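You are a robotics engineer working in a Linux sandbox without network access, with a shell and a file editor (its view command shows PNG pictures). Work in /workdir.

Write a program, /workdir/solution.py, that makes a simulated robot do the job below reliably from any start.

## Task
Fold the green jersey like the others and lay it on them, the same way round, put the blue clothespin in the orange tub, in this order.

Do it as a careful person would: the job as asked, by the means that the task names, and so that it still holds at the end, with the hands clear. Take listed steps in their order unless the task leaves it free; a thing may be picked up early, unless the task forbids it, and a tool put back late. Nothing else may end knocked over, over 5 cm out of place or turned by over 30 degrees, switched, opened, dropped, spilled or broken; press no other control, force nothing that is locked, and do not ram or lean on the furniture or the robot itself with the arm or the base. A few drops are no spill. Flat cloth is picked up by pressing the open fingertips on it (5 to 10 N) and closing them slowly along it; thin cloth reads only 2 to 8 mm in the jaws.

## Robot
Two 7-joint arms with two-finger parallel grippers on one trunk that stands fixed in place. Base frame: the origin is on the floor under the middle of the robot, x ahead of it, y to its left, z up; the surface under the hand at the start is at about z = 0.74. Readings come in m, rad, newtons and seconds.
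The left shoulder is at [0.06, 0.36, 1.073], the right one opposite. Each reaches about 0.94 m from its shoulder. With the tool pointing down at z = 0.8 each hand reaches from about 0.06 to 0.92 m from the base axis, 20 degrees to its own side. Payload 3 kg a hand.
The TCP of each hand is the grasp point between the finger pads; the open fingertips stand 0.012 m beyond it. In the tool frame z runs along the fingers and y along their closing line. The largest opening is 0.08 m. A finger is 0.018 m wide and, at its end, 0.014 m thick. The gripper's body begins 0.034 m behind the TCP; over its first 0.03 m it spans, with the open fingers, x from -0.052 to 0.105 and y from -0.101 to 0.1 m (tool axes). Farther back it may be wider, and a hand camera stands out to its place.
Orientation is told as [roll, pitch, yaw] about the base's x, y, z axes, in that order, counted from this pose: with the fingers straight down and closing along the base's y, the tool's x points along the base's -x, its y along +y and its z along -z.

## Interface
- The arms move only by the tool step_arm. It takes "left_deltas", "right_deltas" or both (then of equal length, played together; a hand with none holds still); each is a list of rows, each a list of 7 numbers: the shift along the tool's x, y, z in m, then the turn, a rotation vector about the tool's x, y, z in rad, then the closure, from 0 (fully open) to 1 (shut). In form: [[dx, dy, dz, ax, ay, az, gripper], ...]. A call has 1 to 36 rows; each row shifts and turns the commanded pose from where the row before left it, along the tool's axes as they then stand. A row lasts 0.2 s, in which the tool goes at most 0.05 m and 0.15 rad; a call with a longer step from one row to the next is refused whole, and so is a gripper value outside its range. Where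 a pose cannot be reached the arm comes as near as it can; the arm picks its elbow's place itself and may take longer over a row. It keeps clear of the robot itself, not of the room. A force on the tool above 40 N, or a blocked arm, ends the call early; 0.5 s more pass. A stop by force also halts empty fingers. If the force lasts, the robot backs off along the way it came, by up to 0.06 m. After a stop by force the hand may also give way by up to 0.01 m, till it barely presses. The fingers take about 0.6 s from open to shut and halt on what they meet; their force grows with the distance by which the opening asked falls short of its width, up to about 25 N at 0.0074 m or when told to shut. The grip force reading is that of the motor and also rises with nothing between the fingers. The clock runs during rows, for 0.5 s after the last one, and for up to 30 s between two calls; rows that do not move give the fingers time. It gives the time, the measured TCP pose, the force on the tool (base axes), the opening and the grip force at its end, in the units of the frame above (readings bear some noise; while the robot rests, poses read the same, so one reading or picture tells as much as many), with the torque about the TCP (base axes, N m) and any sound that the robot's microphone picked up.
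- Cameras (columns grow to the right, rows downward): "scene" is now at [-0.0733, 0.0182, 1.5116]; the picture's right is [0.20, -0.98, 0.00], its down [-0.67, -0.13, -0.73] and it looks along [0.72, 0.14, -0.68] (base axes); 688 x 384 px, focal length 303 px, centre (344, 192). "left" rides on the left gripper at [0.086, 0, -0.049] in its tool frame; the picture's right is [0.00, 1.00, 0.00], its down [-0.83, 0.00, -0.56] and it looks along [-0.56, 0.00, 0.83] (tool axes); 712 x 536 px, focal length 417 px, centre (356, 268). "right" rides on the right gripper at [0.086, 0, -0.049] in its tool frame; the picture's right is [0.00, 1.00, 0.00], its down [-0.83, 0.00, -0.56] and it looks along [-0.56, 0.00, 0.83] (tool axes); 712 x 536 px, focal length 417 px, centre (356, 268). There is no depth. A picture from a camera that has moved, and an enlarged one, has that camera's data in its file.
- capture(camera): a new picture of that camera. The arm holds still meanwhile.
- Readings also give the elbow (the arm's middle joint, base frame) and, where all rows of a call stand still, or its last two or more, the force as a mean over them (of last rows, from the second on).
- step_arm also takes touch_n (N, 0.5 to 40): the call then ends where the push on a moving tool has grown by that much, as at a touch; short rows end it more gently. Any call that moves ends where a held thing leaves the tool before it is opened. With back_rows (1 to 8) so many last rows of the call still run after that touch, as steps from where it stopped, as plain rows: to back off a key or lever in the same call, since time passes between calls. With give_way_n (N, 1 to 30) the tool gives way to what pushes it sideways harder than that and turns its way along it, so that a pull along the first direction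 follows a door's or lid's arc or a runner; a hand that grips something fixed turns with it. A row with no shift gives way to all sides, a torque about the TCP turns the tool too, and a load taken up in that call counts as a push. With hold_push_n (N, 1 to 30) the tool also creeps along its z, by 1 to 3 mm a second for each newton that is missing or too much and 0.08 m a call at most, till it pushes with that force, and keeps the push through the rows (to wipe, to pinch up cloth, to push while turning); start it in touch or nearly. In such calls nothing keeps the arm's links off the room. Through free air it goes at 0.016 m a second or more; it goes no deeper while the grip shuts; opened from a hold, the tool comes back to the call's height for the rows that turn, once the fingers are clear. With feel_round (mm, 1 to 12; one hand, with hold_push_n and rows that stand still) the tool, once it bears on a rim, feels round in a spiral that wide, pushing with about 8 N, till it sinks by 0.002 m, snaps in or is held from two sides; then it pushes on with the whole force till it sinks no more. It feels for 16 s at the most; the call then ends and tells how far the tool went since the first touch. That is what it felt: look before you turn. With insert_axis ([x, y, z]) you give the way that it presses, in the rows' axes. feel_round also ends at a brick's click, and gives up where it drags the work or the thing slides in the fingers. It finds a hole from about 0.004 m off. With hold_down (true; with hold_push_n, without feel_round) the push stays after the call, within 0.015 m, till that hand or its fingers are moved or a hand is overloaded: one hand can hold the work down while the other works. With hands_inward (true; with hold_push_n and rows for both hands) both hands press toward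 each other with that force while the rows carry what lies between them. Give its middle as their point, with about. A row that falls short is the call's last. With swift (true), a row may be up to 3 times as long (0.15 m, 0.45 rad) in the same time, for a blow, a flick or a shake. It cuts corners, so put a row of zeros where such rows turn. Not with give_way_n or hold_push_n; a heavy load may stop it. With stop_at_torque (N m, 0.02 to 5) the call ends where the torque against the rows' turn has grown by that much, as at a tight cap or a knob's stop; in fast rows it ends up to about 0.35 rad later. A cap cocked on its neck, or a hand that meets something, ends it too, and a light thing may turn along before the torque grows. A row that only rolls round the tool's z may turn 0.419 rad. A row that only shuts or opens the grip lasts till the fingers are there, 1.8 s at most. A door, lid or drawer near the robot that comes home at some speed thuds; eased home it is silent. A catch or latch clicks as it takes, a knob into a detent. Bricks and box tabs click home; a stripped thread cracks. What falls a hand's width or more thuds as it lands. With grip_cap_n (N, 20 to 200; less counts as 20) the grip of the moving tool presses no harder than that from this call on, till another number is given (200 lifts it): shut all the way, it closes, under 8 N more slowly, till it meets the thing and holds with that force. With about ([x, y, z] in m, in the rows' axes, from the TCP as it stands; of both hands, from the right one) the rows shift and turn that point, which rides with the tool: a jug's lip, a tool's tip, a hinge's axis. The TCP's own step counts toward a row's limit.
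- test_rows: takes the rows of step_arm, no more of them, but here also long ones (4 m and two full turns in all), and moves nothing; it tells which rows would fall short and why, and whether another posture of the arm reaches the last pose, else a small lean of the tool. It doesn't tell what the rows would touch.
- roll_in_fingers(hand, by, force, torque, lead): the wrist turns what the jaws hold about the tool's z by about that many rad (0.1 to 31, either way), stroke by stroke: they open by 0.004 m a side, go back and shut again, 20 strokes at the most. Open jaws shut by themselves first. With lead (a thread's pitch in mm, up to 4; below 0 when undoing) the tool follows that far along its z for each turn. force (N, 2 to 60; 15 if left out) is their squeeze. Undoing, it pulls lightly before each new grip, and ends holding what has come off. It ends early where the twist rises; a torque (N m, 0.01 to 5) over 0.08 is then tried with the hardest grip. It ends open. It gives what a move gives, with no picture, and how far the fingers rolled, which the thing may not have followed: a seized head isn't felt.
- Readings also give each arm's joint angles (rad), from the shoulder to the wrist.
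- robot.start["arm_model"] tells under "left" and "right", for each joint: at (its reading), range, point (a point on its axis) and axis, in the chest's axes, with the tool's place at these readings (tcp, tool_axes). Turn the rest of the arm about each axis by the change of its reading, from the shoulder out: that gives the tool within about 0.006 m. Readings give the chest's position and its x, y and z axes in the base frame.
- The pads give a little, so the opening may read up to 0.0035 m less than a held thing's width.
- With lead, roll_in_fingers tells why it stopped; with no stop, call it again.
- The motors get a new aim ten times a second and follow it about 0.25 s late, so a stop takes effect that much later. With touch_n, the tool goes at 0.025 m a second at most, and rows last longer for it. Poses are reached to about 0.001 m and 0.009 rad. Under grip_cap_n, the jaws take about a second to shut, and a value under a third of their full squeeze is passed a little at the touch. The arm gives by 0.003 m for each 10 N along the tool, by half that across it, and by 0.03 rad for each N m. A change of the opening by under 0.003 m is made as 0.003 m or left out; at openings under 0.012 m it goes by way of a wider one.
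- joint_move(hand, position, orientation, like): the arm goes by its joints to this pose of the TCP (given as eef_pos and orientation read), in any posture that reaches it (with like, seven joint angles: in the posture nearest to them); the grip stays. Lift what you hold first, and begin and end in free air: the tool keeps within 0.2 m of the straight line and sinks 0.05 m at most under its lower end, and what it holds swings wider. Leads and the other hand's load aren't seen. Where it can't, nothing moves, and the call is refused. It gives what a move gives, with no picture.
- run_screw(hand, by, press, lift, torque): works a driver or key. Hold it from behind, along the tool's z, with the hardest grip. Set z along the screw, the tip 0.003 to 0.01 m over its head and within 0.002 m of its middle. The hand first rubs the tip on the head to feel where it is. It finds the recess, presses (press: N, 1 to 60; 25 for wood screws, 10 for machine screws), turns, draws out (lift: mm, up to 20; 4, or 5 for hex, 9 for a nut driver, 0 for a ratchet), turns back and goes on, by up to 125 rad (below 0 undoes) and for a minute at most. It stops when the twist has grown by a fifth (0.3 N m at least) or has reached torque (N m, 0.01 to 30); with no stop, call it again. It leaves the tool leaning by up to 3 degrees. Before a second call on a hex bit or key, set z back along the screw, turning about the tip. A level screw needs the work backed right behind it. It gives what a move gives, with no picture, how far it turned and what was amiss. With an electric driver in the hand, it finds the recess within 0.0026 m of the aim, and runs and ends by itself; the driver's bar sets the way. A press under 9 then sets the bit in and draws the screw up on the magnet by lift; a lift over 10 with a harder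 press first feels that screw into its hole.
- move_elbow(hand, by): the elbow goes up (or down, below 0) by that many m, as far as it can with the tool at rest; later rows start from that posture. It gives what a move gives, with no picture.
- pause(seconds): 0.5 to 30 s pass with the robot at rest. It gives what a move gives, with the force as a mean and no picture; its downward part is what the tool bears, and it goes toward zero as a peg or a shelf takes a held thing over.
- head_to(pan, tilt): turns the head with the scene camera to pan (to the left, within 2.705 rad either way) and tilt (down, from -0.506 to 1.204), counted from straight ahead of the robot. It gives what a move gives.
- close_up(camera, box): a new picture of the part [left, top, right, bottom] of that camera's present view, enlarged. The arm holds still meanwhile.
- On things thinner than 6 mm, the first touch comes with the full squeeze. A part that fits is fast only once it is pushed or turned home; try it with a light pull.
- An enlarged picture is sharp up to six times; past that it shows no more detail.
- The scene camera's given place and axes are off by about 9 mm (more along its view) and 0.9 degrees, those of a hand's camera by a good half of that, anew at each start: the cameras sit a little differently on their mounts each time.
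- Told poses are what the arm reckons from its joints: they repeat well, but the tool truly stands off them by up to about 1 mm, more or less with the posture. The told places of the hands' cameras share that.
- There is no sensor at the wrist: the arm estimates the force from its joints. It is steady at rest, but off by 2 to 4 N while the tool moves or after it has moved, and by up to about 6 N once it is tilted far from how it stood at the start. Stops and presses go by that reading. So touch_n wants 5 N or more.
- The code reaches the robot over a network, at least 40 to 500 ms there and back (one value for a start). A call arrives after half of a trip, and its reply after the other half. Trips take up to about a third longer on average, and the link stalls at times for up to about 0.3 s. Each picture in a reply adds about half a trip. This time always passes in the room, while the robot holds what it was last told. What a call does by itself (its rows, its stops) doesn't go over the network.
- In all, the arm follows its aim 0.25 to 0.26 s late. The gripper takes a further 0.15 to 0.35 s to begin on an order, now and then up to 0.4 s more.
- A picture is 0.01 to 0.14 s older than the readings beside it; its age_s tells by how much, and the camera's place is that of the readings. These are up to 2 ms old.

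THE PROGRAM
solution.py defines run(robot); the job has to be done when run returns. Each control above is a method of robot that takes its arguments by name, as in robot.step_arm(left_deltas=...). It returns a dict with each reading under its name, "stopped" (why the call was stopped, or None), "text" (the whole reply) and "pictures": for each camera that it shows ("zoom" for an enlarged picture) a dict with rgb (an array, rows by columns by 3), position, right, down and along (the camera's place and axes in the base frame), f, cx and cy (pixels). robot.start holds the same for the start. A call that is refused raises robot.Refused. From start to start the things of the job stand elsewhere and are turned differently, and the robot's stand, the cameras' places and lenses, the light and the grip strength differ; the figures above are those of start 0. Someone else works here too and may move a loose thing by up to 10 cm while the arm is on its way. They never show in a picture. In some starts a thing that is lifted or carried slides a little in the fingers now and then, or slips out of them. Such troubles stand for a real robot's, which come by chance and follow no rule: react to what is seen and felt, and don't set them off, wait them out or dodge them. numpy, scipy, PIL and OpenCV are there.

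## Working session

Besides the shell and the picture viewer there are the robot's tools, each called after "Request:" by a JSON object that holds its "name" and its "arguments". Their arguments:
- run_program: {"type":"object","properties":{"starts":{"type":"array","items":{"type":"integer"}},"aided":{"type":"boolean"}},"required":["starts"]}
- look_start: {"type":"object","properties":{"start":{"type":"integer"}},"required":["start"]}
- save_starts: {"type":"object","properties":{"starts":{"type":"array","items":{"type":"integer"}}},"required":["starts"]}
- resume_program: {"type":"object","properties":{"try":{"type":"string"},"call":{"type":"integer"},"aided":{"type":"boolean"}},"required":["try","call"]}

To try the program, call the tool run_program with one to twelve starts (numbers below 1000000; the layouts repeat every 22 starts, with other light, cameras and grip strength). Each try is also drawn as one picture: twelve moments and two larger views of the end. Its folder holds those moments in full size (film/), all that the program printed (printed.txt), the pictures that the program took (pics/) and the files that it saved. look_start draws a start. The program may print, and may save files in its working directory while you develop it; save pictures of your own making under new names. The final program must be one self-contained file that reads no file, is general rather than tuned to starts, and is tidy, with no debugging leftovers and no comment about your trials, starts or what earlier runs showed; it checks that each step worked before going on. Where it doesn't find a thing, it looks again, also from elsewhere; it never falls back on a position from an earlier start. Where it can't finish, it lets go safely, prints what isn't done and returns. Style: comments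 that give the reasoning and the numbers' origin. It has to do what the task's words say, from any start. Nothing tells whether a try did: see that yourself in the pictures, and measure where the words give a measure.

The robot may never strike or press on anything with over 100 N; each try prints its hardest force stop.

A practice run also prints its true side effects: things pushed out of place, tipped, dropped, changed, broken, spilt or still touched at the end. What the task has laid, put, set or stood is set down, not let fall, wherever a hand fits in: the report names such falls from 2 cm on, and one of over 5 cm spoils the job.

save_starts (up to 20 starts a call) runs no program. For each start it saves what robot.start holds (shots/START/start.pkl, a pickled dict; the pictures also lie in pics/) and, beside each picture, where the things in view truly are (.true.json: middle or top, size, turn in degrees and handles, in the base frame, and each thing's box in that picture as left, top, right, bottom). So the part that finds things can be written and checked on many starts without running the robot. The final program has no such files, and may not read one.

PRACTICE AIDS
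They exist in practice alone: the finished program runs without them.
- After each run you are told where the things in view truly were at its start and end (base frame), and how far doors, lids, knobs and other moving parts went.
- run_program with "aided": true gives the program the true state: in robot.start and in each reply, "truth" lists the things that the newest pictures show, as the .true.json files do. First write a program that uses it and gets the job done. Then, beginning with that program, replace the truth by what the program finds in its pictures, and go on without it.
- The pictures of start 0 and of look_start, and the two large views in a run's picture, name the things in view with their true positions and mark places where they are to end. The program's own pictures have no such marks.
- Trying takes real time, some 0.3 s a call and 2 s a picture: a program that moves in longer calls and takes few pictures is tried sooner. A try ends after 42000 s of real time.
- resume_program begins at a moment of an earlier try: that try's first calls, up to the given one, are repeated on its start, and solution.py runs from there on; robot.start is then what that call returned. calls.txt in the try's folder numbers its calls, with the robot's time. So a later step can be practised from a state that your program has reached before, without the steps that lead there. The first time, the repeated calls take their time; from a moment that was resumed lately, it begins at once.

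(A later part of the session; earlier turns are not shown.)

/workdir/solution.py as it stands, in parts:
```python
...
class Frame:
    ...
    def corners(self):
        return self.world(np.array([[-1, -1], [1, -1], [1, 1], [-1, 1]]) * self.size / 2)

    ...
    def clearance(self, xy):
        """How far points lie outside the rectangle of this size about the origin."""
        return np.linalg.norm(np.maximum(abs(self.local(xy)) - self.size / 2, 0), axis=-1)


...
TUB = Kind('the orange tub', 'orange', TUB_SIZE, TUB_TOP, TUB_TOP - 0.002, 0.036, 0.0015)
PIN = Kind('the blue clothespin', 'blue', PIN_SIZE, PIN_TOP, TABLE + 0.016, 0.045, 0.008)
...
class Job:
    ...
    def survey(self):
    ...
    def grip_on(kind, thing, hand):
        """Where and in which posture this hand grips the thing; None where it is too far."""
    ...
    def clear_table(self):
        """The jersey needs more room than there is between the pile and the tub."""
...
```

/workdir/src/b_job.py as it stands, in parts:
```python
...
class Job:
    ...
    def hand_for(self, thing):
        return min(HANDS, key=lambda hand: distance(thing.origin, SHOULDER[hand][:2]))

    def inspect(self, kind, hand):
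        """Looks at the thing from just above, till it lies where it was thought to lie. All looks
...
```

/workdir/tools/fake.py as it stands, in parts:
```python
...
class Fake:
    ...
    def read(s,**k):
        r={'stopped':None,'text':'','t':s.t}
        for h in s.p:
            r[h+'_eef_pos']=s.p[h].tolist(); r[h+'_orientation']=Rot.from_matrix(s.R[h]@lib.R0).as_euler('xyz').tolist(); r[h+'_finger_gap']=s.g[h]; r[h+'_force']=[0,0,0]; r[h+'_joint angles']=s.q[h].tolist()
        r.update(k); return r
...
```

```bash
cd /workdir; sed -n 142,200p solution.py; sed -n 352,373p solution.py; sed -n 690,884p solution.py; sed -n 1648,1670p solution.py
```

```text
def middle_yaw(hand, at):
    """By the arm model the last joint turns the hand 164 degrees either way from this yaw."""
    return bearing(hand, at) - 45 * SIDE[hand]


def within_turn(hand, at, yaw):
    """The nearest yaw that keeps a little clear of the ends of the last joint."""
    return np.clip(yaw, middle_yaw(hand, at) - 159, middle_yaw(hand, at) + 159)


def in_reach(hand, at, pose):
    """By the arm model the wrist sits 0.207 m up the tool and 0.088 m off its axis, and the
    elbow is nearly straight when the wrist is 0.70 m from the shoulder."""
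    z = tool_axes(pose)[:, 2]
    back = SHOULDER[hand] - (np.asarray(at) - 0.207 * z)
    return np.hypot(back @ z, np.linalg.norm(back - (back @ z) * z) - 0.088) < 0.70


def reaching(hand, at, yaw, tilt=0.0):
    """The posture with the least lean away from the shoulder that reaches this point."""
    poses = [posture(yaw, t, bearing(hand, at)) for t in np.arange(tilt, 70, 2.0)]
    return next((pose for pose in poses if in_reach(hand, at, pose)), poses[-1])


def gripping(hand, at, yaw, slack=0.0, upright=15):
    """A posture to grip at this point with the jaws level and closing square to yaw, give or
    take slack; None where the arm is too short.

    Level jaws may lean only along their heading. Past upright degrees the camera would come down
    on the work, so the hand is then turned round.
    """
    outward = bearing(hand, at)
    yaw = wrap(yaw, outward, 180)
    for give in np.linspace(0, slack, 4):
        toward = yaw + np.clip(outward - yaw, -give, give)
        for tilt in range(0, 37 if give == slack else upright + 1, 3):
            pose = posture(toward, tilt)
            if all(in_reach(hand, np.add(at, [0, 0, up]), pose) for up in (0, 0.05)):
                if tilt <= upright:
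                    return pose
                round_about = toward - 180 * SIDE[hand]
                if within_turn(hand, at, round_about) == round_about:
                    return posture(round_about, tilt, toward)
    return None


def tip_depth(pose):
    """How far the lowest edge of the fingertips (0.018 m wide) lies under the TCP."""
    tilt = np.radians(np.hypot(*pose[1:]))
    return 0.012 * np.cos(tilt) + 0.009 * np.sin(tilt)


def body_depth(pose):
    """How far the lowest corner of the gripper's body lies under the TCP."""
    corners = np.array([[-0.052, -0.1, -0.034], [-0.052, 0.1, -0.034], [0.03, -0.1, -0.034],
                        [0.03, 0.1, -0.034], [0.105, -0.03, -0.034], [0.105, 0.03, -0.034]])
    return -(corners @ tool_axes(pose)[2]).min()


                   for hand, (start, end, z) in strokes.items()})

    def picture(self, camera, box=None):
        if box is None:
            picture = self.robot.capture(camera=camera)['pictures'][camera]
        else:
            picture = self.robot.close_up(camera=camera, box=box)['pictures']['zoom']
        return corrected(picture, self.camera_errors.get(camera, np.zeros(6)))

    def look(self, hand, xy, yaw, height=0.31):
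        """A picture of a place on the table. The camera sees from straight under itself forward,
        so the hand stops a little short of the place; it faces one that it cannot get over."""
        yaw = within_turn(hand, xy, yaw)
        at = np.r_[xy - 0.3 * height * heading(yaw), TABLE + height]
        if not in_reach(hand, at, posture(yaw, 8, bearing(hand, at))):
            yaw = bearing(hand, xy)
            at[:2] = xy - 0.3 * height * heading(yaw)
            while not in_reach(hand, at, posture(yaw)):
                at[:2] -= 0.01 * heading(yaw)
        self.travel({hand: [To(at, reaching(hand, at, yaw), OPEN)]})
        return self.picture(hand)


ATTEMPTS = 5
FLAT_LENGTH = COLLAR[1]
FOLD_WIDTH = 0.206                      # between the creases; it bulges to the others' 0.215 m
DIAGONAL = 0.46                         # a jersey that hangs shorter than this is tangled
GATHERED = 0.025                        # of the bundle's length, by jaws that close from 0.064 m
# At the same size the green jersey looks this much wider and longer than the red one, whose
# round edges and shaded sides do not count; and lying square on it, it looks shifted.
LOOKS_LARGER, LOOKS_SHIFTED = np.array([0.018, 0.012]), np.array([-0.004, 0.007])
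ACROSS = {'left': -90, 'right': 90}     # jaws close along x, with the cameras on the outside
HANG = np.array([0.66, 0.04, 1.48])     # the jersey, 0.56 m from tip to tip, hangs clear of all


class Job:
    def __init__(self, robot):
        self.robot, self.arms = robot, Arms(robot)
        self.pan = robot.start['head pan, tilt'][0]
        self.scene_error = np.zeros(2)  # of the scene camera, in parts of its focal length
        self.seen = {}                  # kind: where it was seen last
        self.tub_home = None            # set while the tub stands aside
        self.pile_home = None           # set while the pile is out of its place
        self.laid = None                # the green jersey in the pile's axes, once it lies there
        self.heap = self.pile = self.bundle = None
        self.front = self.ends = None   # x of the table's front edge; y of its right and left end
        self.hem = None                 # y at which the jersey's hem is laid
        self.attempt, self.width = 1, FOLD_WIDTH
        # numpy raises ValueError where a picture shows nothing of what is to be measured.
        self.troubles = Setback, robot.Refused, ValueError

    # ------------------------------------------------------------------------ finding things

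    def scene(self, box):
        picture = self.arms.picture('scene', box)
        picture['cx'] += picture['f'] * self.scene_error[0]
        picture['cy'] += picture['f'] * self.scene_error[1]
        return picture

    def overview(self, pan):
        self.robot.head_to(pan=float(pan), tilt=0.62)
        return self.scene([114, 62, 574, 322])

    def views(self):
        """Pictures of the whole table: from the head first, then from either hand."""
        self.arms.rest()
        for turn in (0, 0.4, -0.4):
            yield self.overview(self.pan + turn)
        for hand in HANDS:
            for y in (0.6, 0.2):
                yield self.arms.look(hand, np.array([0.7, y * SIDE[hand]]), ACROSS[hand])
            self.arms.rest([hand])

    def search(self, find, name, first=None):
        """What find makes of the first picture, or else of any other; and that picture."""
        for source in ([first] if first else [], self.views()):
            for picture in source:
                found = find(picture)
                if found is not None:
                    return found, picture
        raise Setback(f'{name} was not found')

    def finder(self, kind, near, within):
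        return lambda picture: find_thing(picture, kind.colour, kind.size, kind.top, near, within,
                                          self.pile)

    def locate_heap(self):
        def find(picture):
            found = outlines(footprint(picture, 'green', TABLE + 0.005, TABLE + 0.025))
            return found[0] if found and area(found[0]) > 0.01 else None
        self.heap = rectangle(self.search(find, 'the green jersey')[0])

    def side_view(self, folded):
        """A folded jersey from close by. It is always seen from its own right side, so the
        camera's error is the same for all of them and drops out when one is laid on another."""
        return self.arms.look('right', folded.origin, folded.yaw + 90)

    def locate_pile(self):
        for _ in range(3):
            picture = self.side_view(self.pile)
            pile = find_pile(picture)
            if pile is None:
                self.pile = self.search(find_pile, 'the pile')[0]
                continue
            moved, self.pile = distance(pile.origin, self.pile.origin), pile
            if moved < 0.04:
                return
        raise Setback('the pile was not seen clearly')

    def survey(self):
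        self.locate_heap()
        self.pan = np.arctan2(self.heap.origin[1], self.heap.origin[0] + 0.07)
        view = self.overview(self.pan)
        rough, seen_in = self.search(find_pile, 'the pile', view)
        self.pile = rough
        self.locate_pile()
        # The hand camera is the truer one, so the pile serves to set the scene camera right.
        error = (pixel(seen_in, [*rough.origin, PILE_TOP])
                 - pixel(seen_in, [*self.pile.origin, PILE_TOP])) / seen_in['f']
        if seen_in is view and np.linalg.norm(error) < 0.045:
            self.scene_error = error
            view['cx'] += view['f'] * error[0]
            view['cy'] += view['f'] * error[1]
        x, y = self.heap.origin[0], self.pile.origin[1]
        self.front = self.search(lambda picture: table_edge(picture, (x - 0.08, y + 0.15), 0, -1),
                                 "the table's front edge",
                                 self.arms.look('right', np.array([x - 0.15, y]), 90))[0]
        self.ends = [self.search(lambda picture: table_edge(
            picture, self.heap.origin + [0.1, 0.2 * way], 1, way), "the table's end", view)[0]
                     for way in (-1, 1)]
        for kind in (TUB, PIN):
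            self.seen[kind] = self.search(self.finder(kind, self.heap.origin, 0.7), kind.name,
                                          view)[0]
        # The hands reach equally well with the hem at y = -0.24. It moves right, as far as the
        # left hand allows, to leave the tub room on the table; and it keeps clear of the pile.
        self.hem = max(np.clip(self.ends[1] - 0.66, -0.34, -0.24),
                       self.pile.corners()[:, 1].max() + 0.025)
        self.arms.rest(['right'])

    # ------------------------------------------------------------------------ tub and pin

    @staticmethod
    def grip_on(kind, thing, hand):
        """Where and in which posture this hand grips the thing; None where it is too far."""
        spot = thing.origin
        if kind is TUB:
            walls = thing.world([[side * (TUB_SIZE[1] - TUB_WALL) / 2, 0] for side in (-1, 1)])
            spot = walls[np.argmin(distance(walls, SHOULDER[hand][:2]))]
        at = np.r_[spot, kind.grip_z]
        pose = reaching(hand, at, wrap(thing.yaw, bearing(hand, at), 180))
        if np.hypot(*pose[1:]) > 10:
            pose = gripping(hand, at, thing.yaw, 45) if kind is PIN else None
        return None if pose is None else (at, pose)

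    def hand_for(self, thing):
        return min(HANDS, key=lambda hand: distance(thing.origin, SHOULDER[hand][:2]))

    def inspect(self, kind, hand):
        """Looks at the thing from just above, till it lies where it was thought to lie. All looks
        are from one side, for the camera's error turns round with the hand."""
        yaw = bearing(hand, self.seen[kind].origin)
        for _ in range(4):
            guess = self.seen[kind]
            yaw = wrap(guess.yaw, yaw, 180)
            picture = self.arms.look(hand, guess.origin, yaw, 0.2 if kind is TUB else 0.16)
            thing = self.finder(kind, guess.origin, 0.15)(picture)
            self.seen[kind] = thing or self.search(self.finder(kind, guess.origin, 0.4),
                                                   kind.name)[0]
            if thing and distance(thing.origin, guess.origin) < 0.02:
                return picture
        raise Setback(f'{kind.name} was not seen clearly')

    def take(self, kind, hand):
        """Grips the thing gently; gives the place of the grip."""
        for _ in range(3):
            self.inspect(kind, hand)
            grip = self.grip_on(kind, self.seen[kind], hand)
            if grip is None:
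                raise Setback(f'{kind.name} is out of reach')
            at, pose = grip
            self.arms.move({hand: [To(at + [0, 0, 0.04], pose, kind.opening)]}, grip_cap_n=20)
            if not self.arms.move({hand: [To(at, rows=4)]}, touch_n=10):
                self.arms.move({hand: [To(gap=0)]})
                if self.arms.gap(hand) > kind.least:
                    return at
            self.arms.release([hand], kind.opening)
        raise Setback(f'{kind.name} could not be gripped')

    def carry(self, kind, hand, goal):
        """Takes the thing and sets it down with its middle at the goal. It is carried just clear
        of the table, or of what lies in the way, so that a slip does no harm."""
        for _ in range(3):
            at = self.take(kind, hand)
            thing = self.seen[kind]
            way = polyline([thing.origin, goal])
            others = [(self.heap, HEAP_TOP), (self.pile, PILE_TOP + 0.03)]
            others += [(seen, other.top) for other, seen in self.seen.items() if other is not kind]
            lift = 0.006 + max([0] + [top - TABLE + 0.01 for other, top in others if other and
                                      other.clearance(way).min() < kind.size[0] / 2 + 0.025])
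            end = at + [*(goal - thing.origin), 0]
            try:
                self.arms.move({hand: [To(at + [0, 0, lift], rows=2),
                                       To(end + [0, 0, lift], rows=2 + len(way) // 8),
                                       To(end + [0, 0, min(lift, 0.018)])]})
                self.arms.move({hand: [To(end, rows=4)]}, touch_n=8)
            except Setback:
                self.seen[kind] = Frame(thing.origin + (self.arms.at(hand) - at)[:2], thing.yaw,
                                        thing.size)
                self.let_go()
                continue
            self.arms.release([hand], kind.opening)
            self.seen[kind] = Frame(goal, thing.yaw, thing.size)
            self.inspect(kind, hand)
            if distance(self.seen[kind].origin, goal) < 0.03:
                return
        raise Setback(f'{kind.name} could not be moved')



def run(robot):
    job = Job(robot)

    def done(name, step):
        try:
            step()
            return True
        except job.troubles as trouble:
            print(f'Not done: {name} ({trouble}).')
            job.let_go()
            return False

    folded = (done('find the things', job.survey) and done('make room', job.clear_table)
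              and done('fold the jersey and lay it on the pile', job.fold_and_lay))
    done('put the pile back', job.return_pile)
    done('put the tub back', job.return_tub)
    if folded:
        done('put the clothespin in the tub', job.pin_into_tub)
    else:
        print('Not done: the jersey, and the clothespin, which comes after it.')
    done('clear the hands', job.arms.rest)
```

```bash
cd /workdir; cat tools/fake.py; cat make.sh; cat runs/036_start443/pics/003_zoom.json; head -3 runs/036_start443/calls.txt; ls src; ls shots | tr '\n' ' '
```

```text
"""Stand-in robot: perfect kinematics, flat pictures; the jersey's shape is set per stage. usage: fake.py layout..."""
import sys,glob,json,pickle,os,traceback; sys.path.insert(0,'/workdir')
import lib, numpy as np, cv2
from scipy.spatial.transform import Rotation as Rot
src=open('/workdir/src/a_base.py').read()+open('/workdir/src/b_job.py').read()+''.join(open('/workdir/src/'+f).read() for f in os.environ.get('X','').split())
A=np.array
def layout(n,G):
    T={}
    for f in glob.glob(f'/workdir/shots/{n}/pics/*.true.json')+glob.glob(f'/workdir/shots/{n}/*.true.json'):
        t=json.load(open(f)); t=t if isinstance(t,list) else t.get('things',t)
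        for x in t: T[x['name']]=x
    st=pickle.load(open(f'/workdir/shots/{n}/start.pkl','rb'))
    known={3:(.754,-.469,16),8:(.75,-.65,19),10:(.785,-.642,28),11:(.84,-.36,-16),12:(.80,-.632,-2),13:(.843,-.747,-30),14:(.788,-.604,-8),20:(.793,-.696,-14)}
    P=[v for k,v in T.items() if 'folded red' in k]
    if P: pile=(*P[0]['centre'][:2],P[0]['yaw']+90)
    elif n in known: pile=known[n]
    else:
        p=G['find_pile'](st['pictures']['scene']); 
        if p is None:
            o=G['outlines'](G['footprint'](st['pictures']['scene'],'red',0.775))[0]; r=G['rectangle'](o); pile=(*r.origin,G['wrap'](r.yaw,0,90))
        else: pile=(*p.origin,p.yaw)
    return st,T,pile
class Fake:
    class Refused(Exception): pass
    def __init__(s,n,G):
        s.G=G; st,T,pile=layout(n,G); F=G['Frame']; s.start=st
        s.J=A(T['green soccer jersey']['centre'][:2]); s.front=s.J[0]-0.227
        s.pile=F(pile[:2],pile[2],A([.205,.23])); s.tub=F(T['orange tub']['centre'][:2],T['orange tub']['yaw'],A([.1,.125])); s.pin=F(T['blue clothespin']['centre'][:2],T['blue clothespin']['yaw'],A([.018,.076]))
        s.p={h:A(st[h+'_eef_pos']) for h in('left','right')}; s.R={h:lib.rmat(st[h+'_orientation']) for h in s.p}; s.g={h:0.08 for h in s.p}
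        s.kin={h:lib.Kin(st['arm_model'][h]) for h in s.p}; s.q={h:A(st[h+'_joint angles']) for h in s.p}
        s.pan,s.tilt=st['head pan, tilt']; s.held={}; s.t=0; s.hang=False; s.hangs=0; s.notes=[]; s.green=[s.J+[[-.05,.137],[-.12,0],[-.1,-.11],[.1,-.1],[.11,.04]]]; s.gz=0.75; s.white=[]
    def read(s,**k):
        r={'stopped':None,'text':'','t':s.t}
        for h in s.p:
            r[h+'_eef_pos']=s.p[h].tolist(); r[h+'_orientation']=Rot.from_matrix(s.R[h]@lib.R0).as_euler('xyz').tolist(); r[h+'_finger_gap']=s.g[h]; r[h+'_force']=[0,0,0]; r[h+'_joint angles']=s.q[h].tolist()
        r.update(k); return r
    def who(s): return '/'.join([f.name for f in traceback.extract_stack() if f.filename=='<string>' and f.name not in('move','run','<lambda>')][-2:])
    def step_arm(s,**k):
        n=0; bad={}
        drag=s.who().endswith('drag_pile') and s.p['right'][2]<0.83 and len(k.get('right_deltas',[]))>3 and abs((s.R['right']@A(k['right_deltas'][0][:3]))[2])<1e-4
        if drag: s.held['right']=s.pile
        hs=[h for h in s.p if h+'_deltas' in k]; assert len({len(k[h+'_deltas']) for h in hs})==1
        n=len(k[hs[0]+'_deltas']); assert 1<=n<=36
        for i in range(n):
            for h in hs:
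                r=A(k[h+'_deltas'][i]); assert np.isfinite(r).all() and np.linalg.norm(r[:3])<=0.05 and np.linalg.norm(r[3:6])<=0.15 and 0<=r[6]<=1,r
                d=s.R[h]@r[:3]; s.p[h]=s.p[h]+d; turn=s.R[h]@lib.rv2m(r[3:6])@s.R[h].T; s.R[h]=Rot.from_matrix(turn@s.R[h]).as_matrix()
                if h in s.held:
                    o=s.held[h]; new=s.p[h][:2]+(turn@np.r_[o.origin+d[:2]-s.p[h][:2],0])[:2]; o.__init__(new,o.yaw+np.degrees(lib.m2rv(turn)[2]),o.size)
                g=0.08*(1-r[6])
                if g<0.001:
                    if s.g[h]>0.02:
                        for o in(s.pin,s.tub):
                            if o.clearance(s.p[h][:2])<0.004 and s.p[h][2]<0.8: s.held[h]=o; break
                    g=0.015 if s.held.get(h) is s.pin else 0.006
                elif not drag: s.held.pop(h,None)
                s.g[h]=g
                if not os.environ.get('NOIK'):
                    s.q[h],e,er,_=s.kin[h].ik(s.p[h],s.R[h],s.q[h],14)
                    if e>0.008 or er>0.05: s.q[h],e,er,_=s.kin[h].ik(s.p[h],s.R[h],s.q[h],40)
                    if (e>0.008 or er>0.05) and e+er/5>bad.get(h,(0,))[0]: bad[h]=(float(round(e+er/5,3)),float(round(e,3)),float(round(er,2)),s.p[h].round(3).tolist(),s.q[h].round(1).tolist(),np.flatnonzero(np.minimum(s.q[h]-s.kin[h].rng[:,0],s.kin[h].rng[:,1]-s.q[h])<0.01).tolist())
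            dd=np.linalg.norm(s.p['left']-s.p['right'])
            if dd<0.16: bad['near']=round(min(dd,bad.get('near',1)),3)
        if os.environ.get("Q"): s.notes.append(s.who()+str({h:(s.p[h].round(2).tolist(),np.degrees(Rot.from_matrix(s.R[h]@lib.R0).as_euler("xyz")).round().tolist(),s.q[h].round(1).tolist()) for h in hs}))
        if bad: s.notes.append(f'{s.who()} {bad}')
        s.t+=0.2*n+0.9; s.by[s.stage]=s.by.get(s.stage,0)+0.2*n+0.9
        if drag: s.held.pop('right')
        if s.who().endswith('press'): return s.read(right_force=[0,0,max(0,(0.793-s.p['right'][2])*2300)])
        return s.read()
    def joint_move(s,hand,position,orientation,like):
        s.q[hand]=s.kin[hand].ik(s.p[hand],s.R[hand],like,60)[0]; return s.read()
    def head_to(s,pan,tilt): s.pan,s.tilt=pan,tilt; s.t+=1; return s.read()
    def cam(s,c):
        if c=='scene':
            R=Rot.from_euler('ZY',[s.pan,s.tilt]).as_matrix(); return dict(position=A([-0.0733,0.0182,1.5116]),right=-R[:,1],down=-R[:,2],along=R[:,0],f=303.,cx=344.,cy=192.),(384,688)
        R=s.R[c]; return dict(position=s.p[c]+R@[0.086,0,-0.049],right=R@[0,1,0],down=R@[-0.826,0,-0.5636],along=R@[-0.5636,0,0.826],f=417.,cx=356.,cy=268.),(536,712)
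    def draw(s,pic,shape):
        im=np.full((*shape,3),(150,150,160),np.uint8)
        def poly(P,z,col):
            P=A(P); P=np.c_[P,np.full(len(P),z)] if P.shape[1]==2 else P
            P=s.G['polyline']([*P,P[0]],0.02); P=P[(P-pic['position'])@pic['along']>0.02]
            if len(P)>2: cv2.fillPoly(im,[np.int32(np.clip(lib.project(pic,P),-5000,5000)*16)],col,shift=4)
        y=s.J[1]; poly([[s.front,y-.64],[s.front+.74,y-.64],[s.front+.74,y+.62],[s.front,y+.62]],0.74,(205,190,160))
        for z in(.745,.755,.765,.776): poly(s.pile.corners(),z,(190,60,60))
        poly(s.pile.world([[-.012,-.115],[.012,-.115],[.02,-.02],[-.02,-.02]]),.776,(240,240,240))
        for z in(.745,.76,.78): poly(s.tub.corners(),z,(220,110,30))
        poly(s.tub.world([[.015,-.038],[.031,-.038],[.031,.038],[.015,.038]]),.756,(220,190,30))
        for z in(.745,.756): poly(s.pin.corners(),z,(30,80,180))
        if s.hang:
            p=max(s.p.values(),key=lambda p:p[2]); L=float(os.environ.get('LEN',.55)) if s.hangs<3 else .55
            for d in([.04,0,0],[0,.04,0]): poly([p,p+d-A([0,0,L/2]),p-[0,0,L],p-d-A([0,0,L/2])],0,(40,140,90))
        else:
            for g in s.green: poly(g,s.gz,(40,140,90))
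            for g in s.white: poly(g,s.gz,(240,240,240))
        pic['rgb']=np.uint8(np.clip(im+np.random.default_rng(0).normal(0,2,im.shape),0,255)); s.t+=0.5; return pic
    def capture(s,camera):
        pic,shape=s.cam(camera)
        if camera!='scene' and os.environ.get('ERR'):
            e=np.random.default_rng(s.G['START']*2+(camera=='left')).normal(size=6)*[.003,.003,.004,.005,.005,.005]
            pic['rgb']=s.draw(s.G['corrected'](pic,e),shape)['rgb']; s.__dict__.setdefault('err',{})[camera]=e
            return {'pictures':{camera:pic}}
        return {'pictures':{camera:s.draw(pic,shape)}}
    def close_up(s,camera,box):
        pic,shape=s.cam(camera); k=shape[1]/(box[2]-box[0]); pic['f']*=k; pic['cx']=(pic['cx']-box[0])*k; pic['cy']=(pic['cy']-box[1])*k
        assert box[0]>=0 and box[1]>=0 and box[2]<=shape[1] and box[3]<=shape[0],box
        return {'pictures':{'zoom':s.draw(pic,(int((box[3]-box[1])*k),shape[1]))}}
def go(n):
    G={'START':n}; exec(src,G); f=Fake(n,G); f.by={}; f.stage=''; F=G['Frame']; Job=G['Job']; m=G['mirrored']; jobs=[]
    half=[G[k] for k in('HEM_CORNER','ARMPIT','CUFF_LOW','CUFF_TOP','SEAM','COLLAR')]; full=A(half+[G['NECK']]+[m(p) for p in half[::-1]])
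    def hook(name,before=None,after=None):
        if not hasattr(Job,name): return
        g=getattr(Job,name)
        def w(j,*a,**k):
            if not jobs: jobs.append(j)
            old=f.stage; f.stage=name
            if before: before(j)
            r=g(j,*a,**k)
            if after: after(j)
            f.stage=old; return r
        setattr(Job,name,w)
    def setg(P,white=[],z=0.745): f.green=[P]; f.white=white; f.gz=z; f.hang=False
    rel=G['Arms'].release
    def release(a,hands,*r,**k):
        if f.stage=='take_tip' and 'left' not in hands: f.green=[f.green[0]+[0,0.2]]
        return rel(a,hands,*r,**k)
    G['Arms'].release=release
    for name in('survey','clear_table','spread','return_tub','pin_into_tub','fold_far_side','fold_in_half'): hook(name)
    hook('take_tip',after=lambda j:setattr(f,'hang',True))
    hook('catch_corner',before=lambda j:setattr(f,'hangs',f.hangs+1))
    def fail(j):
        if j.attempt==1: raise G['Setback']('forced')
    if os.environ.get('FAIL'): hook(os.environ['FAIL'],after=fail)
    hook('lay_aside',after=lambda j:setg(A([[j.front+.17,j.hem+.44],[j.front+.25,j.hem+.1],[j.front+.1,j.hem+.1]])))
    def diag(j):
        mid=np.clip(-0.04,j.hem+0.235,j.hem+0.27); fr=F((0,0),42); fr=F(A([j.front-.075,mid-0.27])-fr.world(G['HEM_CORNER']),42); setg(fr.world(full))
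    hook('take_diagonal',after=diag)
    hook('flat_jersey',before=lambda j:setg(F((max(.845,j.front+.31)-.165,j.hem),90).world(full),[F((.68,j.hem),90).world([[-.04,.15],[.04,.15],[.04,.3],[-.04,.3]])]))
    hook('fold_near_side',before=lambda j:setg(F((max(.86,j.front+.32)-.105,j.hem),90).world([[.105,0],[.105,.455],G['COLLAR'],G['NECK']]+[m(p) for p in half[::-1]])))
    hook('strip',before=lambda j:setg(F((j.front+.012+.105,min(j.hem,-0.122)),90).world([[.105,0],[.105,.455],G['COLLAR'],G['NECK'],m(G['COLLAR']),[-.105,.455],[-.105,0]])))
    hook('hem_under_hands',before=lambda j:setg(f.green[0]+[0,max(0.1,-0.10-j.hem)]))
    hook('fold_in_half',after=lambda j:setg(F((j.front+.118,max(min(j.hem,-.122)+.1,-.10)+.118),-90,A([.21,.235])).corners(),[F((j.front+.118,max(min(j.hem,-.122)+.1,-.10)+.118),-90).world([[-.012,-.117],[.012,-.117],[.02,-.02],[-.02,-.02]])],0.752))
    hook('lay_on_pile'); hook('drag_pile',after=lambda j:j.laid and setg(F(f.pile.origin+[0.005,0.005],f.pile.yaw+3,f.pile.size).corners(),[],0.793))
    hook('check_on_pile',before=lambda j:setg(F(f.pile.origin+[0.005,0.005],f.pile.yaw+3,f.pile.size).corners(),[f.pile.world([[-.012,-.115],[.012,-.115],[.02,-.02],[-.02,-.02]])],0.793))
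    home=f.tub.origin.copy(); hook('spread',before=lambda j:print('   parked tub',home,f.tub.origin.round(3),'pin',f.pin.origin.round(3)))
    try: G['run'](f)
    except Exception: traceback.print_exc()
    j=jobs[0]
    print(f'== {n} t {f.t:.0f} hem {j.hem:.3f} front {j.front:.3f} ends {np.round(j.ends,2)} pile {j.pile.origin.round(3)} {j.pile.yaw:.0f} tub off {np.linalg.norm(f.tub.origin-home):.3f} pin {f.tub.local(f.pin.origin).round(3)}')
    if os.environ.get('ERR'):
        for h in f.err: print(h,(f.err[h]*1000).round(1),(j.arms.camera_errors[h]*1000).round(1))
    if os.environ.get('T'): print({k:round(v) for k,v in f.by.items()})
    for x in [x for x in f.notes if "through {'near" not in x][:5]: print('    ',x)
if __name__=='__main__':
    from multiprocessing import Pool
    import io,contextlib
    def cap(n):
        b=io.StringIO()
        with contextlib.redirect_stdout(b),contextlib.redirect_stderr(b):
            try: go(n)
            except Exception: traceback.print_exc()
        return b.getvalue()
    with Pool(os.cpu_count()) as P:
        for r in P.imap(cap,[int(a) for a in sys.argv[1:]] or range(22)): print(r,end='')
#!/bin/sh
# make.sh [extra files]: solution.py = core (+ development parts)
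cd /workdir/src && cat a_base.py b_job.py "$@" > /workdir/solution.py && python3 -m py_compile /workdir/solution.py && wc -l /workdir/solution.py
{"position": [-0.0659, 0.0055, 1.5238], "right": [0.0567, -0.9984, 0.0], "down": [-0.5787, -0.0328, -0.8149], "along": [0.8136, 0.0462, -0.5796], "f": 457.6, "cx": 344.0, "cy": 192.0, "age_s": 0.037}1 2.2 s step_arm
2 3.6 s head_to
3 3.8 s close_up
a_base.py
b_job.py
c_dev.py
d_air.py
e_var.py
f_two.py
g_dev.py
h_probe.py
i_force.py
k_three.py
p_arms.py
p_dry.py
p_wrist.py
r_retry.py
r_wipe.py
s_var.py
x.py
0 1 10 11 12 13 14 15 16 17 18 19 2 20 21 22 23 3 4 5 6 7 8 9 
```

```bash
cd /workdir; cat > /tmp/replay443.py <<'E'
import glob,json,numpy as np,cv2,pickle,sys
G={}; exec(open(sys.argv[1] if len(sys.argv)>1 else '/workdir/solution.py').read(),G)
d='/workdir/runs/036_start443/pics/'
files=sorted(f for f in glob.glob(d+'*.png') if '/000_' not in f)
def load(f):
    j=json.load(open(f[:-3]+'json'))
    return dict(rgb=cv2.imread(f)[...,::-1].copy(), **{k:np.array(v) if isinstance(v,list) else v for k,v in j.items()})
it=iter(files)
class R:
    class Refused(Exception): pass
    start=pickle.load(open('/workdir/shots/3/start.pkl','rb'))
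    def head_to(s,**k): pass
    def capture(s,camera): f=next(it); print('pic',f[-13:],camera); return {'pictures':{camera:load(f)}}
    def close_up(s,camera,box): f=next(it); print('pic',f[-13:],'zoom'); return {'pictures':{'zoom':load(f)}}
A=G['Arms']; A.move=lambda *a,**k:None; A.travel=lambda *a,**k:None; A.rest=lambda *a,**k:None; A.release=lambda *a,**k:None; A.gap=lambda *a:0.02
j=G['Job'](R()); j.survey()
print('front',j.front,'ends',j.ends,'hem',j.hem,'heap',j.heap.origin,j.heap.size,'pile',j.pile.origin)
for k,v in j.seen.items(): print(k.name,v.origin,v.yaw,v.size)
P=G['Job'].parking
def parking(s,kind):
    r=P(s,kind); print('parking',kind.name,r); return r
G['Job'].parking=parking
try: j.clear_table()
except Exception as e: print('EXC',repr(e))
for k,v in j.seen.items(): print(k.name,v.origin,v.yaw,v.size)
np=G['np']; PIN,TUB=G['PIN'],G['TUB']; self=j; thing=j.seen[PIN]
reach=np.ptp(thing.corners(),axis=0)/2
way=G['cKDTree'](G['polyline']([(j.front+0.2,j.hem),j.pile.origin]))
spots=np.mgrid[self.front+reach[0]+0.025:0.86:0.02,self.ends[0]+0.045:self.ends[1]-0.045:0.005].reshape(2,-1).T
along=spots[:,1]-j.hem; beside=np.maximum(-0.1-along,along-G['FLAT_LENGTH']-0.04)
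room=np.min([beside,way.query(spots)[0]-0.18,j.heap.clearance(spots)-0.1],axis=0)-reach[1]
free=room>0; print('reach',reach,'room>0',free.sum(),spots[free].min(0) if free.any() else None,spots[free].max(0) if free.any() else None)
free&=j.seen[TUB].clearance(spots)>PIN.size[0]/2+0.04; print('and clear of tub',free.sum(),spots[free].min(0) if free.any() else None,spots[free].max(0) if free.any() else None)
for h in G['HANDS']:
    g=j.grip_on(PIN,thing,h); print(h,'grip',g)
    if g: print('  near enough',sum(G['distance'](s,G['SHOULDER'][h][:2])<0.78 for s in spots[free]),'in reach',sum(G['in_reach'](h,g[0]+[*(s-thing.origin),0],g[1]) for s in spots[free]))
E
python3 /tmp/replay443.py; grep -n "^TUB\b\|^PIN\b\|^Kind\|^TUB =\|^PIN =" -A1 solution.py
```

```text
pic /003_zoom.png zoom
pic /006_zoom.png zoom
pic 008_right.png right
pic 011_right.png right
front 0.5125308520567157 ends [np.float64(-0.7766524194220386), np.float64(0.5017642996491543)] hem -0.24 heap [ 0.74182068 -0.14491595] [0.21357513 0.25296259] pile [ 0.76226944 -0.48684961]
the orange tub [0.66564465 0.24702536] 85.91438293457031 [0.1134253  0.12510982]
the blue clothespin [0.85664484 0.18396207] 86.633544921875 [0.02313648 0.0730502 ]
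parking the orange tub ('left', array([0.59855623, 0.40334758]))
pic /015_left.png left
pic /017_left.png left
parking the orange tub ('left', array([0.59129292, 0.40334758]))
pic /019_left.png left
pic /030_left.png left
EXC Setback('there is no room to put the blue clothespin aside')
the orange tub [0.58731903 0.40469916] 87.27368927001953 [0.10017221 0.11872262]
the blue clothespin [0.85664484 0.18396207] 86.633544921875 [0.02313648 0.0730502 ]
reach [0.0136931  0.03714138] room>0 658 [ 0.55122395 -0.73165242] [0.85122395 0.45334758]
and clear of tub 409 [ 0.55122395 -0.73165242] [0.85122395 0.45334758]
left grip None
right grip None
687:Kind = namedtuple('Kind', 'name colour size top grip_z opening least')
688:TUB = Kind('the orange tub', 'orange', TUB_SIZE, TUB_TOP, TUB_TOP - 0.002, 0.036, 0.0015)
689:PIN = Kind('the blue clothespin', 'blue', PIN_SIZE, PIN_TOP, TABLE + 0.016, 0.045, 0.008)
690-
```

```bash
cd /workdir; cat > /tmp/reach.py <<'E'
import glob,json,numpy as np
G={}; exec(open('/workdir/solution.py').read(),G)
F,Job,PIN=G['Frame'],G['Job'],G['PIN']
for n in range(24):
    T={}
    for f in glob.glob(f'/workdir/shots/{n}/pics/*.true.json'):
        t=json.load(open(f)); t=t if isinstance(t,list) else t.get('things',t)
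        for x in t: T[x['name']]=x
    p=T['blue clothespin']; c=np.array(p['centre'][:2]); yaw=p['yaw']
    def ok(c): return any(Job.grip_on(PIN,F(c,yaw),h) for h in G['HANDS'])
    m=0
    while ok(c+[m,0]) and m<0.3: m+=0.004
    g=Job.grip_on(PIN,F(c,yaw),'left')
    print(n,c.round(3),round(yaw),'margin in x',round(m,3),None if g is None else g[1].round(0))
print()
for yaw in (80,83,86.6,90,93):
    print(yaw,[ (x, None if (g:=Job.grip_on(PIN,F((x,0.167),yaw),'left')) is None else g[1].round().tolist()) for x in (0.82,0.83,0.836,0.845,0.855,0.87)])
E
python3 /tmp/reach.py
```

```text
0 [0.827 0.355] -49 margin in x 0.1 [-49.   0.  -0.]
1 [0.79  0.365] -59 margin in x 0.132 [-59.   0.   0.]
2 [0.818 0.231] -79 margin in x 0.056 [-79.   0.  -0.]
3 [0.836 0.167] -96 margin in x 0.02 [-96.   8.  -2.]
4 [0.843 0.287] -110 margin in x 0.072 [70.  4. -0.]
5 [0.736 0.189] -74 margin in x 0.168 [-74.   0.  -0.]
6 [0.803 0.177] -107 margin in x 0.084 [73.  0. -0.]
7 [0.747 0.258] -59 margin in x 0.172 [-59.   0.  -0.]
8 [0.744 0.025] -84 margin in x 0.112 [-84.   0.  -0.]
9 [0.777 0.197] -75 margin in x 0.128 [-75.   0.  -0.]
10 [0.802 0.174] -86 margin in x 0.056 [-86.   0.  -0.]
11 [0.819 0.251] -72 margin in x 0.096 [-72.   0.  -0.]
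12 [0.757 0.04 ] -59 margin in x 0.108 [-59.   0.  -0.]
13 [ 0.722 -0.023] -95 margin in x 0.132 [-95.   0.  -0.]
14 [0.828 0.182] -117 margin in x 0.068 [63.  4. -1.]
15 [0.772 0.109] -61 margin in x 0.116 [-61.   0.  -0.]
16 [0.808 0.142] -93 margin in x 0.04 [-93.   0.  -0.]
17 [0.729 0.319] -85 margin in x 0.148 [-85.   0.  -0.]
18 [0.765 0.176] -65 margin in x 0.14 [-65.   0.  -0.]
19 [0.73  0.297] -71 margin in x 0.188 [-71.   0.  -0.]
20 [0.799 0.132] -46 margin in x 0.096 [-46.   0.  -0.]
21 [0.696 0.268] -74 margin in x 0.22 [-74.   0.  -0.]
22 [0.827 0.355] -49 margin in x 0.1 [-49.   0.  -0.]
23 [0.79  0.365] -59 margin in x 0.132 [-59.   0.   0.]

80 [(0.82, [-100.0, 2.0, -0.0]), (0.83, [-100.0, 6.0, -1.0]), (0.836, [-100.0, 8.0, -2.0]), (0.845, [-100.0, 10.0, -2.0]), (0.855, None), (0.87, None)]
83 [(0.82, [-97.0, 2.0, -0.0]), (0.83, [-97.0, 6.0, -1.0]), (0.836, [-97.0, 8.0, -2.0]), (0.845, [-97.0, 10.0, -2.0]), (0.855, None), (0.87, None)]
86.6 [(0.82, [-93.0, 2.0, -0.0]), (0.83, [-93.0, 6.0, -1.0]), (0.836, [-93.0, 8.0, -2.0]), (0.845, [-93.0, 10.0, -2.0]), (0.855, None), (0.87, None)]
90 [(0.82, [-90.0, 2.0, -0.0]), (0.83, [-90.0, 6.0, -1.0]), (0.836, [-90.0, 8.0, -2.0]), (0.845, [-90.0, 10.0, -2.0]), (0.855, None), (0.87, None)]
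93 [(0.82, [-87.0, 2.0, -0.0]), (0.83, [-87.0, 6.0, -1.0]), (0.836, [-87.0, 8.0, -2.0]), (0.845, [-87.0, 10.0, -2.0]), (0.855, [-42.0, 11.0, -10.0]), (0.87, None)]
```

```bash
cd /workdir; python3 - <<'E'
p='/workdir/src/b_job.py'; s=open(p).read()
old="""        for kind in (TUB, PIN):
            plan = self.parking(kind)
            if plan:
                self.inspect(kind, plan[0])
"""
new="""        for kind in (TUB, PIN):
            try:
                plan = self.parking(kind)
            except Setback:     # the head's view, a degree off, is too rough to rule it out
                plan = self.hand_for(self.seen[kind]), None
            if plan:
                self.inspect(kind, plan[0])
"""
assert s.count(old)==1; open(p,'w').write(s.replace(old,new))
E
./make.sh; diff src_036/solution.py solution.py; cp solution.py /tmp/final_candidate.py
python3 tools/fake.py 0 14 20 13 3 16 | cut -c1-220
cat > src/t_clear.py <<'E'


def run(robot):
    job = Job(robot)
    job.survey()
    print('rough', {k.name: v.origin.round(3) for k, v in job.seen.items()})
    job.clear_table()
    print('parked', {k.name: v.origin.round(3) for k, v in job.seen.items()})
E
./make.sh t_clear.py
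```

```text
1673 /workdir/solution.py
919c919,922
<             plan = self.parking(kind)
---
>             try:
>                 plan = self.parking(kind)
>             except Setback:     # the head's view, a degree off, is too rough to rule it out
>                 plan = self.hand_for(self.seen[kind]), None
   parked tub [0.6   0.336] [0.594 0.552] pin [0.807 0.519]
== 0 t 323 hem -0.098 front 0.509 ends [-0.59  0.69] pile [ 0.794 -0.264] 21 tub off 0.005 pin [-0.011 -0.002]
   parked tub [0.688 0.09 ] [0.664 0.387] pin [0.829 0.38 ]
== 14 t 318 hem -0.240 front 0.558 ends [-0.84  0.43] pile [ 0.791 -0.615] -12 tub off 0.000 pin [-0.011  0.002]
   parked tub [0.674 0.028] [0.654 0.283] pin [0.797 0.284]
== 20 t 342 hem -0.327 front 0.558 ends [-0.94  0.33] pile [ 0.794 -0.706] -19 tub off 0.001 pin [-0.011 -0.003]
   parked tub [ 0.66  -0.169] [ 0.593 -0.924] pin [ 0.547 -0.71 ]
== 13 t 373 hem -0.340 front 0.509 ends [-1.09  0.18] pile [ 0.848 -0.757] -36 tub off 0.005 pin [-0.011  0.002]
   parked tub [0.653 0.225] [0.588 0.403] pin [0.826 0.38 ]
== 3 t 338 hem -0.240 front 0.508 ends [-0.79  0.49] pile [ 0.76  -0.478] 15 tub off 0.005 pin [-0.011 -0.001]
   parked tub [0.624 0.17 ] [0.615 0.422] pin [0.807 0.379]
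== 16 t 322 hem -0.240 front 0.510 ends [-0.79  0.49] pile [ 0.741 -0.549] -3 tub off 0.000 pin [-0.011  0.002]
1681 /workdir/solution.py
```

Request:
{"name": "resume_program", "arguments": {"try": "036_start443", "call": 1}}

```text
start 443: the program ran to its end; ended at 74 s after 41 calls; force stops 0; side effects: pin tub was pushed out of place; picture: runs/037_start443/film.png
truly, at the start (base frame, m): green soccer jersey middle [0.737, -0.136, 0.766], its own corners (two of the hem, then the upper outer ends) [[0.693, -0.176, 0.746], [0.702, -0.124, 0.742], [0.757, -0.164, 0.741], [0.686, 0.001, 0.747]], the middle of its top edge [0.761, -0.086, 0.742], 20% lying open; blue clothespin middle [0.836, 0.167, 0.748], turned -96.0 degrees; pin tub top [0.653, 0.225, 0.744], turned -94.0 degrees; orange tub middle [0.653, 0.225, 0.76], turned -94.0 degrees; yellow clothespin middle [0.676, 0.223, 0.752], turned -98.0 degrees
truly, at the end (base frame, m): green soccer jersey middle [0.737, -0.136, 0.766], its own corners (two of the hem, then the upper outer ends) [[0.693, -0.176, 0.746], [0.702, -0.124, 0.742], [0.757, -0.164, 0.741], [0.686, 0.001, 0.747]], the middle of its top edge [0.761, -0.086, 0.742], 20% lying open; blue clothespin middle [0.831, 0.373, 0.748], turned -96.0 degrees; pin tub top [0.592, 0.404, 0.744], turned -93.0 degrees; orange tub middle [0.592, 0.404, 0.76], turned -93.0 degrees; yellow clothespin middle [0.613, 0.403, 0.752], turned -97.0 degrees
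rough {'the orange tub': array([0.665, 0.246]), 'the blue clothespin': array([0.857, 0.182])}
parked {'the orange tub': array([0.587, 0.405]), 'the blue clothespin': array([0.826, 0.369])}
```

```bash
cd /workdir; ./make.sh; cmp solution.py /tmp/final_candidate.py && echo "full build in place"; md5sum solution.py; diff src_036/solution.py solution.py; awk 'length>100' solution.py | wc -l
```

```text
1673 /workdir/solution.py
full build in place
36fff71e453e28117d6a951b26f354d8  solution.py
919c919,922
<             plan = self.parking(kind)
---
>             try:
>                 plan = self.parking(kind)
>             except Setback:     # the head's view, a degree off, is too rough to rule it out
>                 plan = self.hand_for(self.seen[kind]), None
0
```

View /workdir/runs/037_start443/film.png

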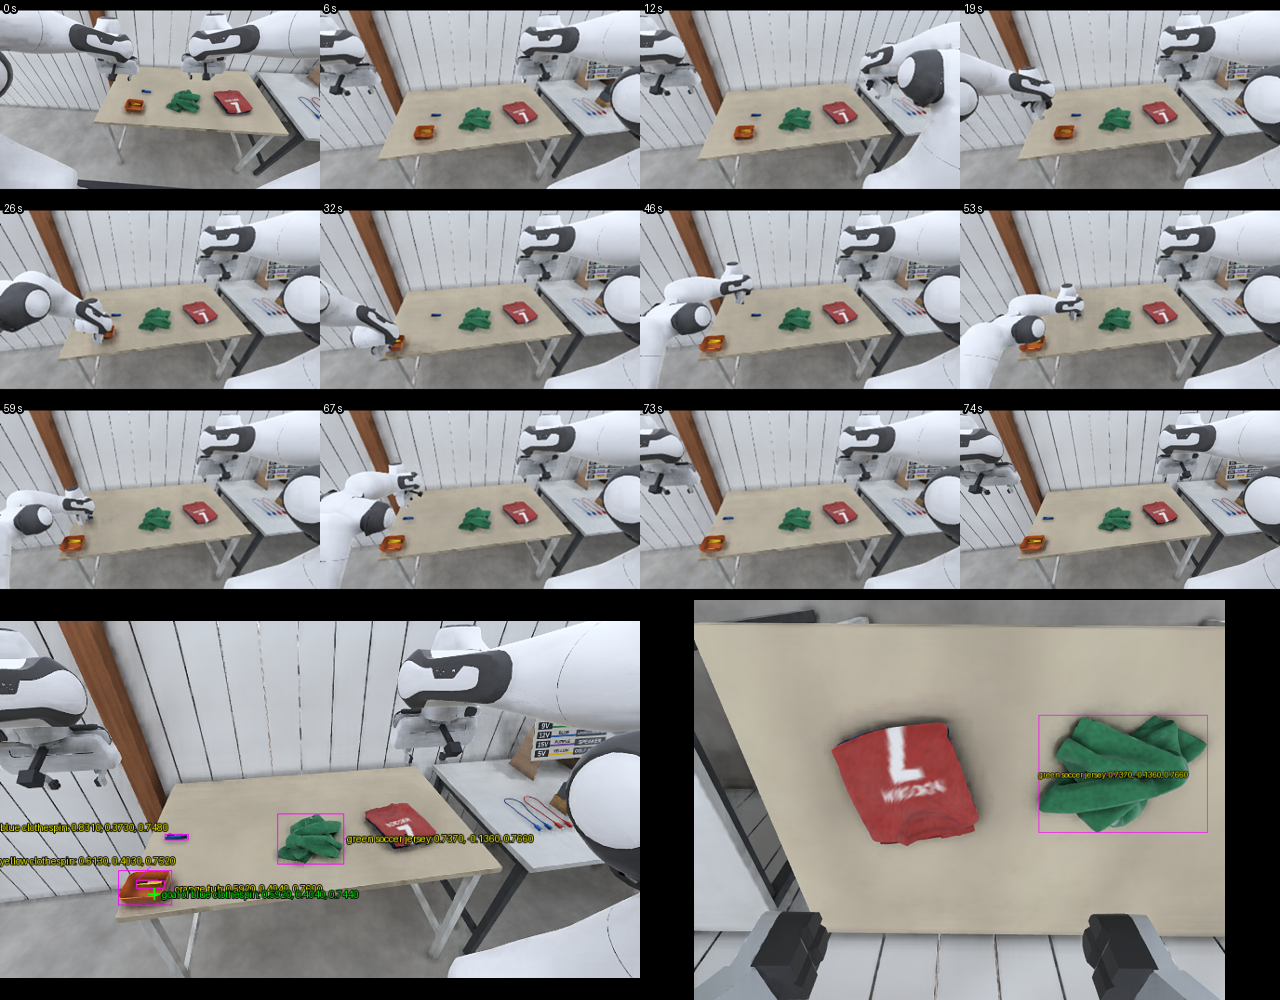

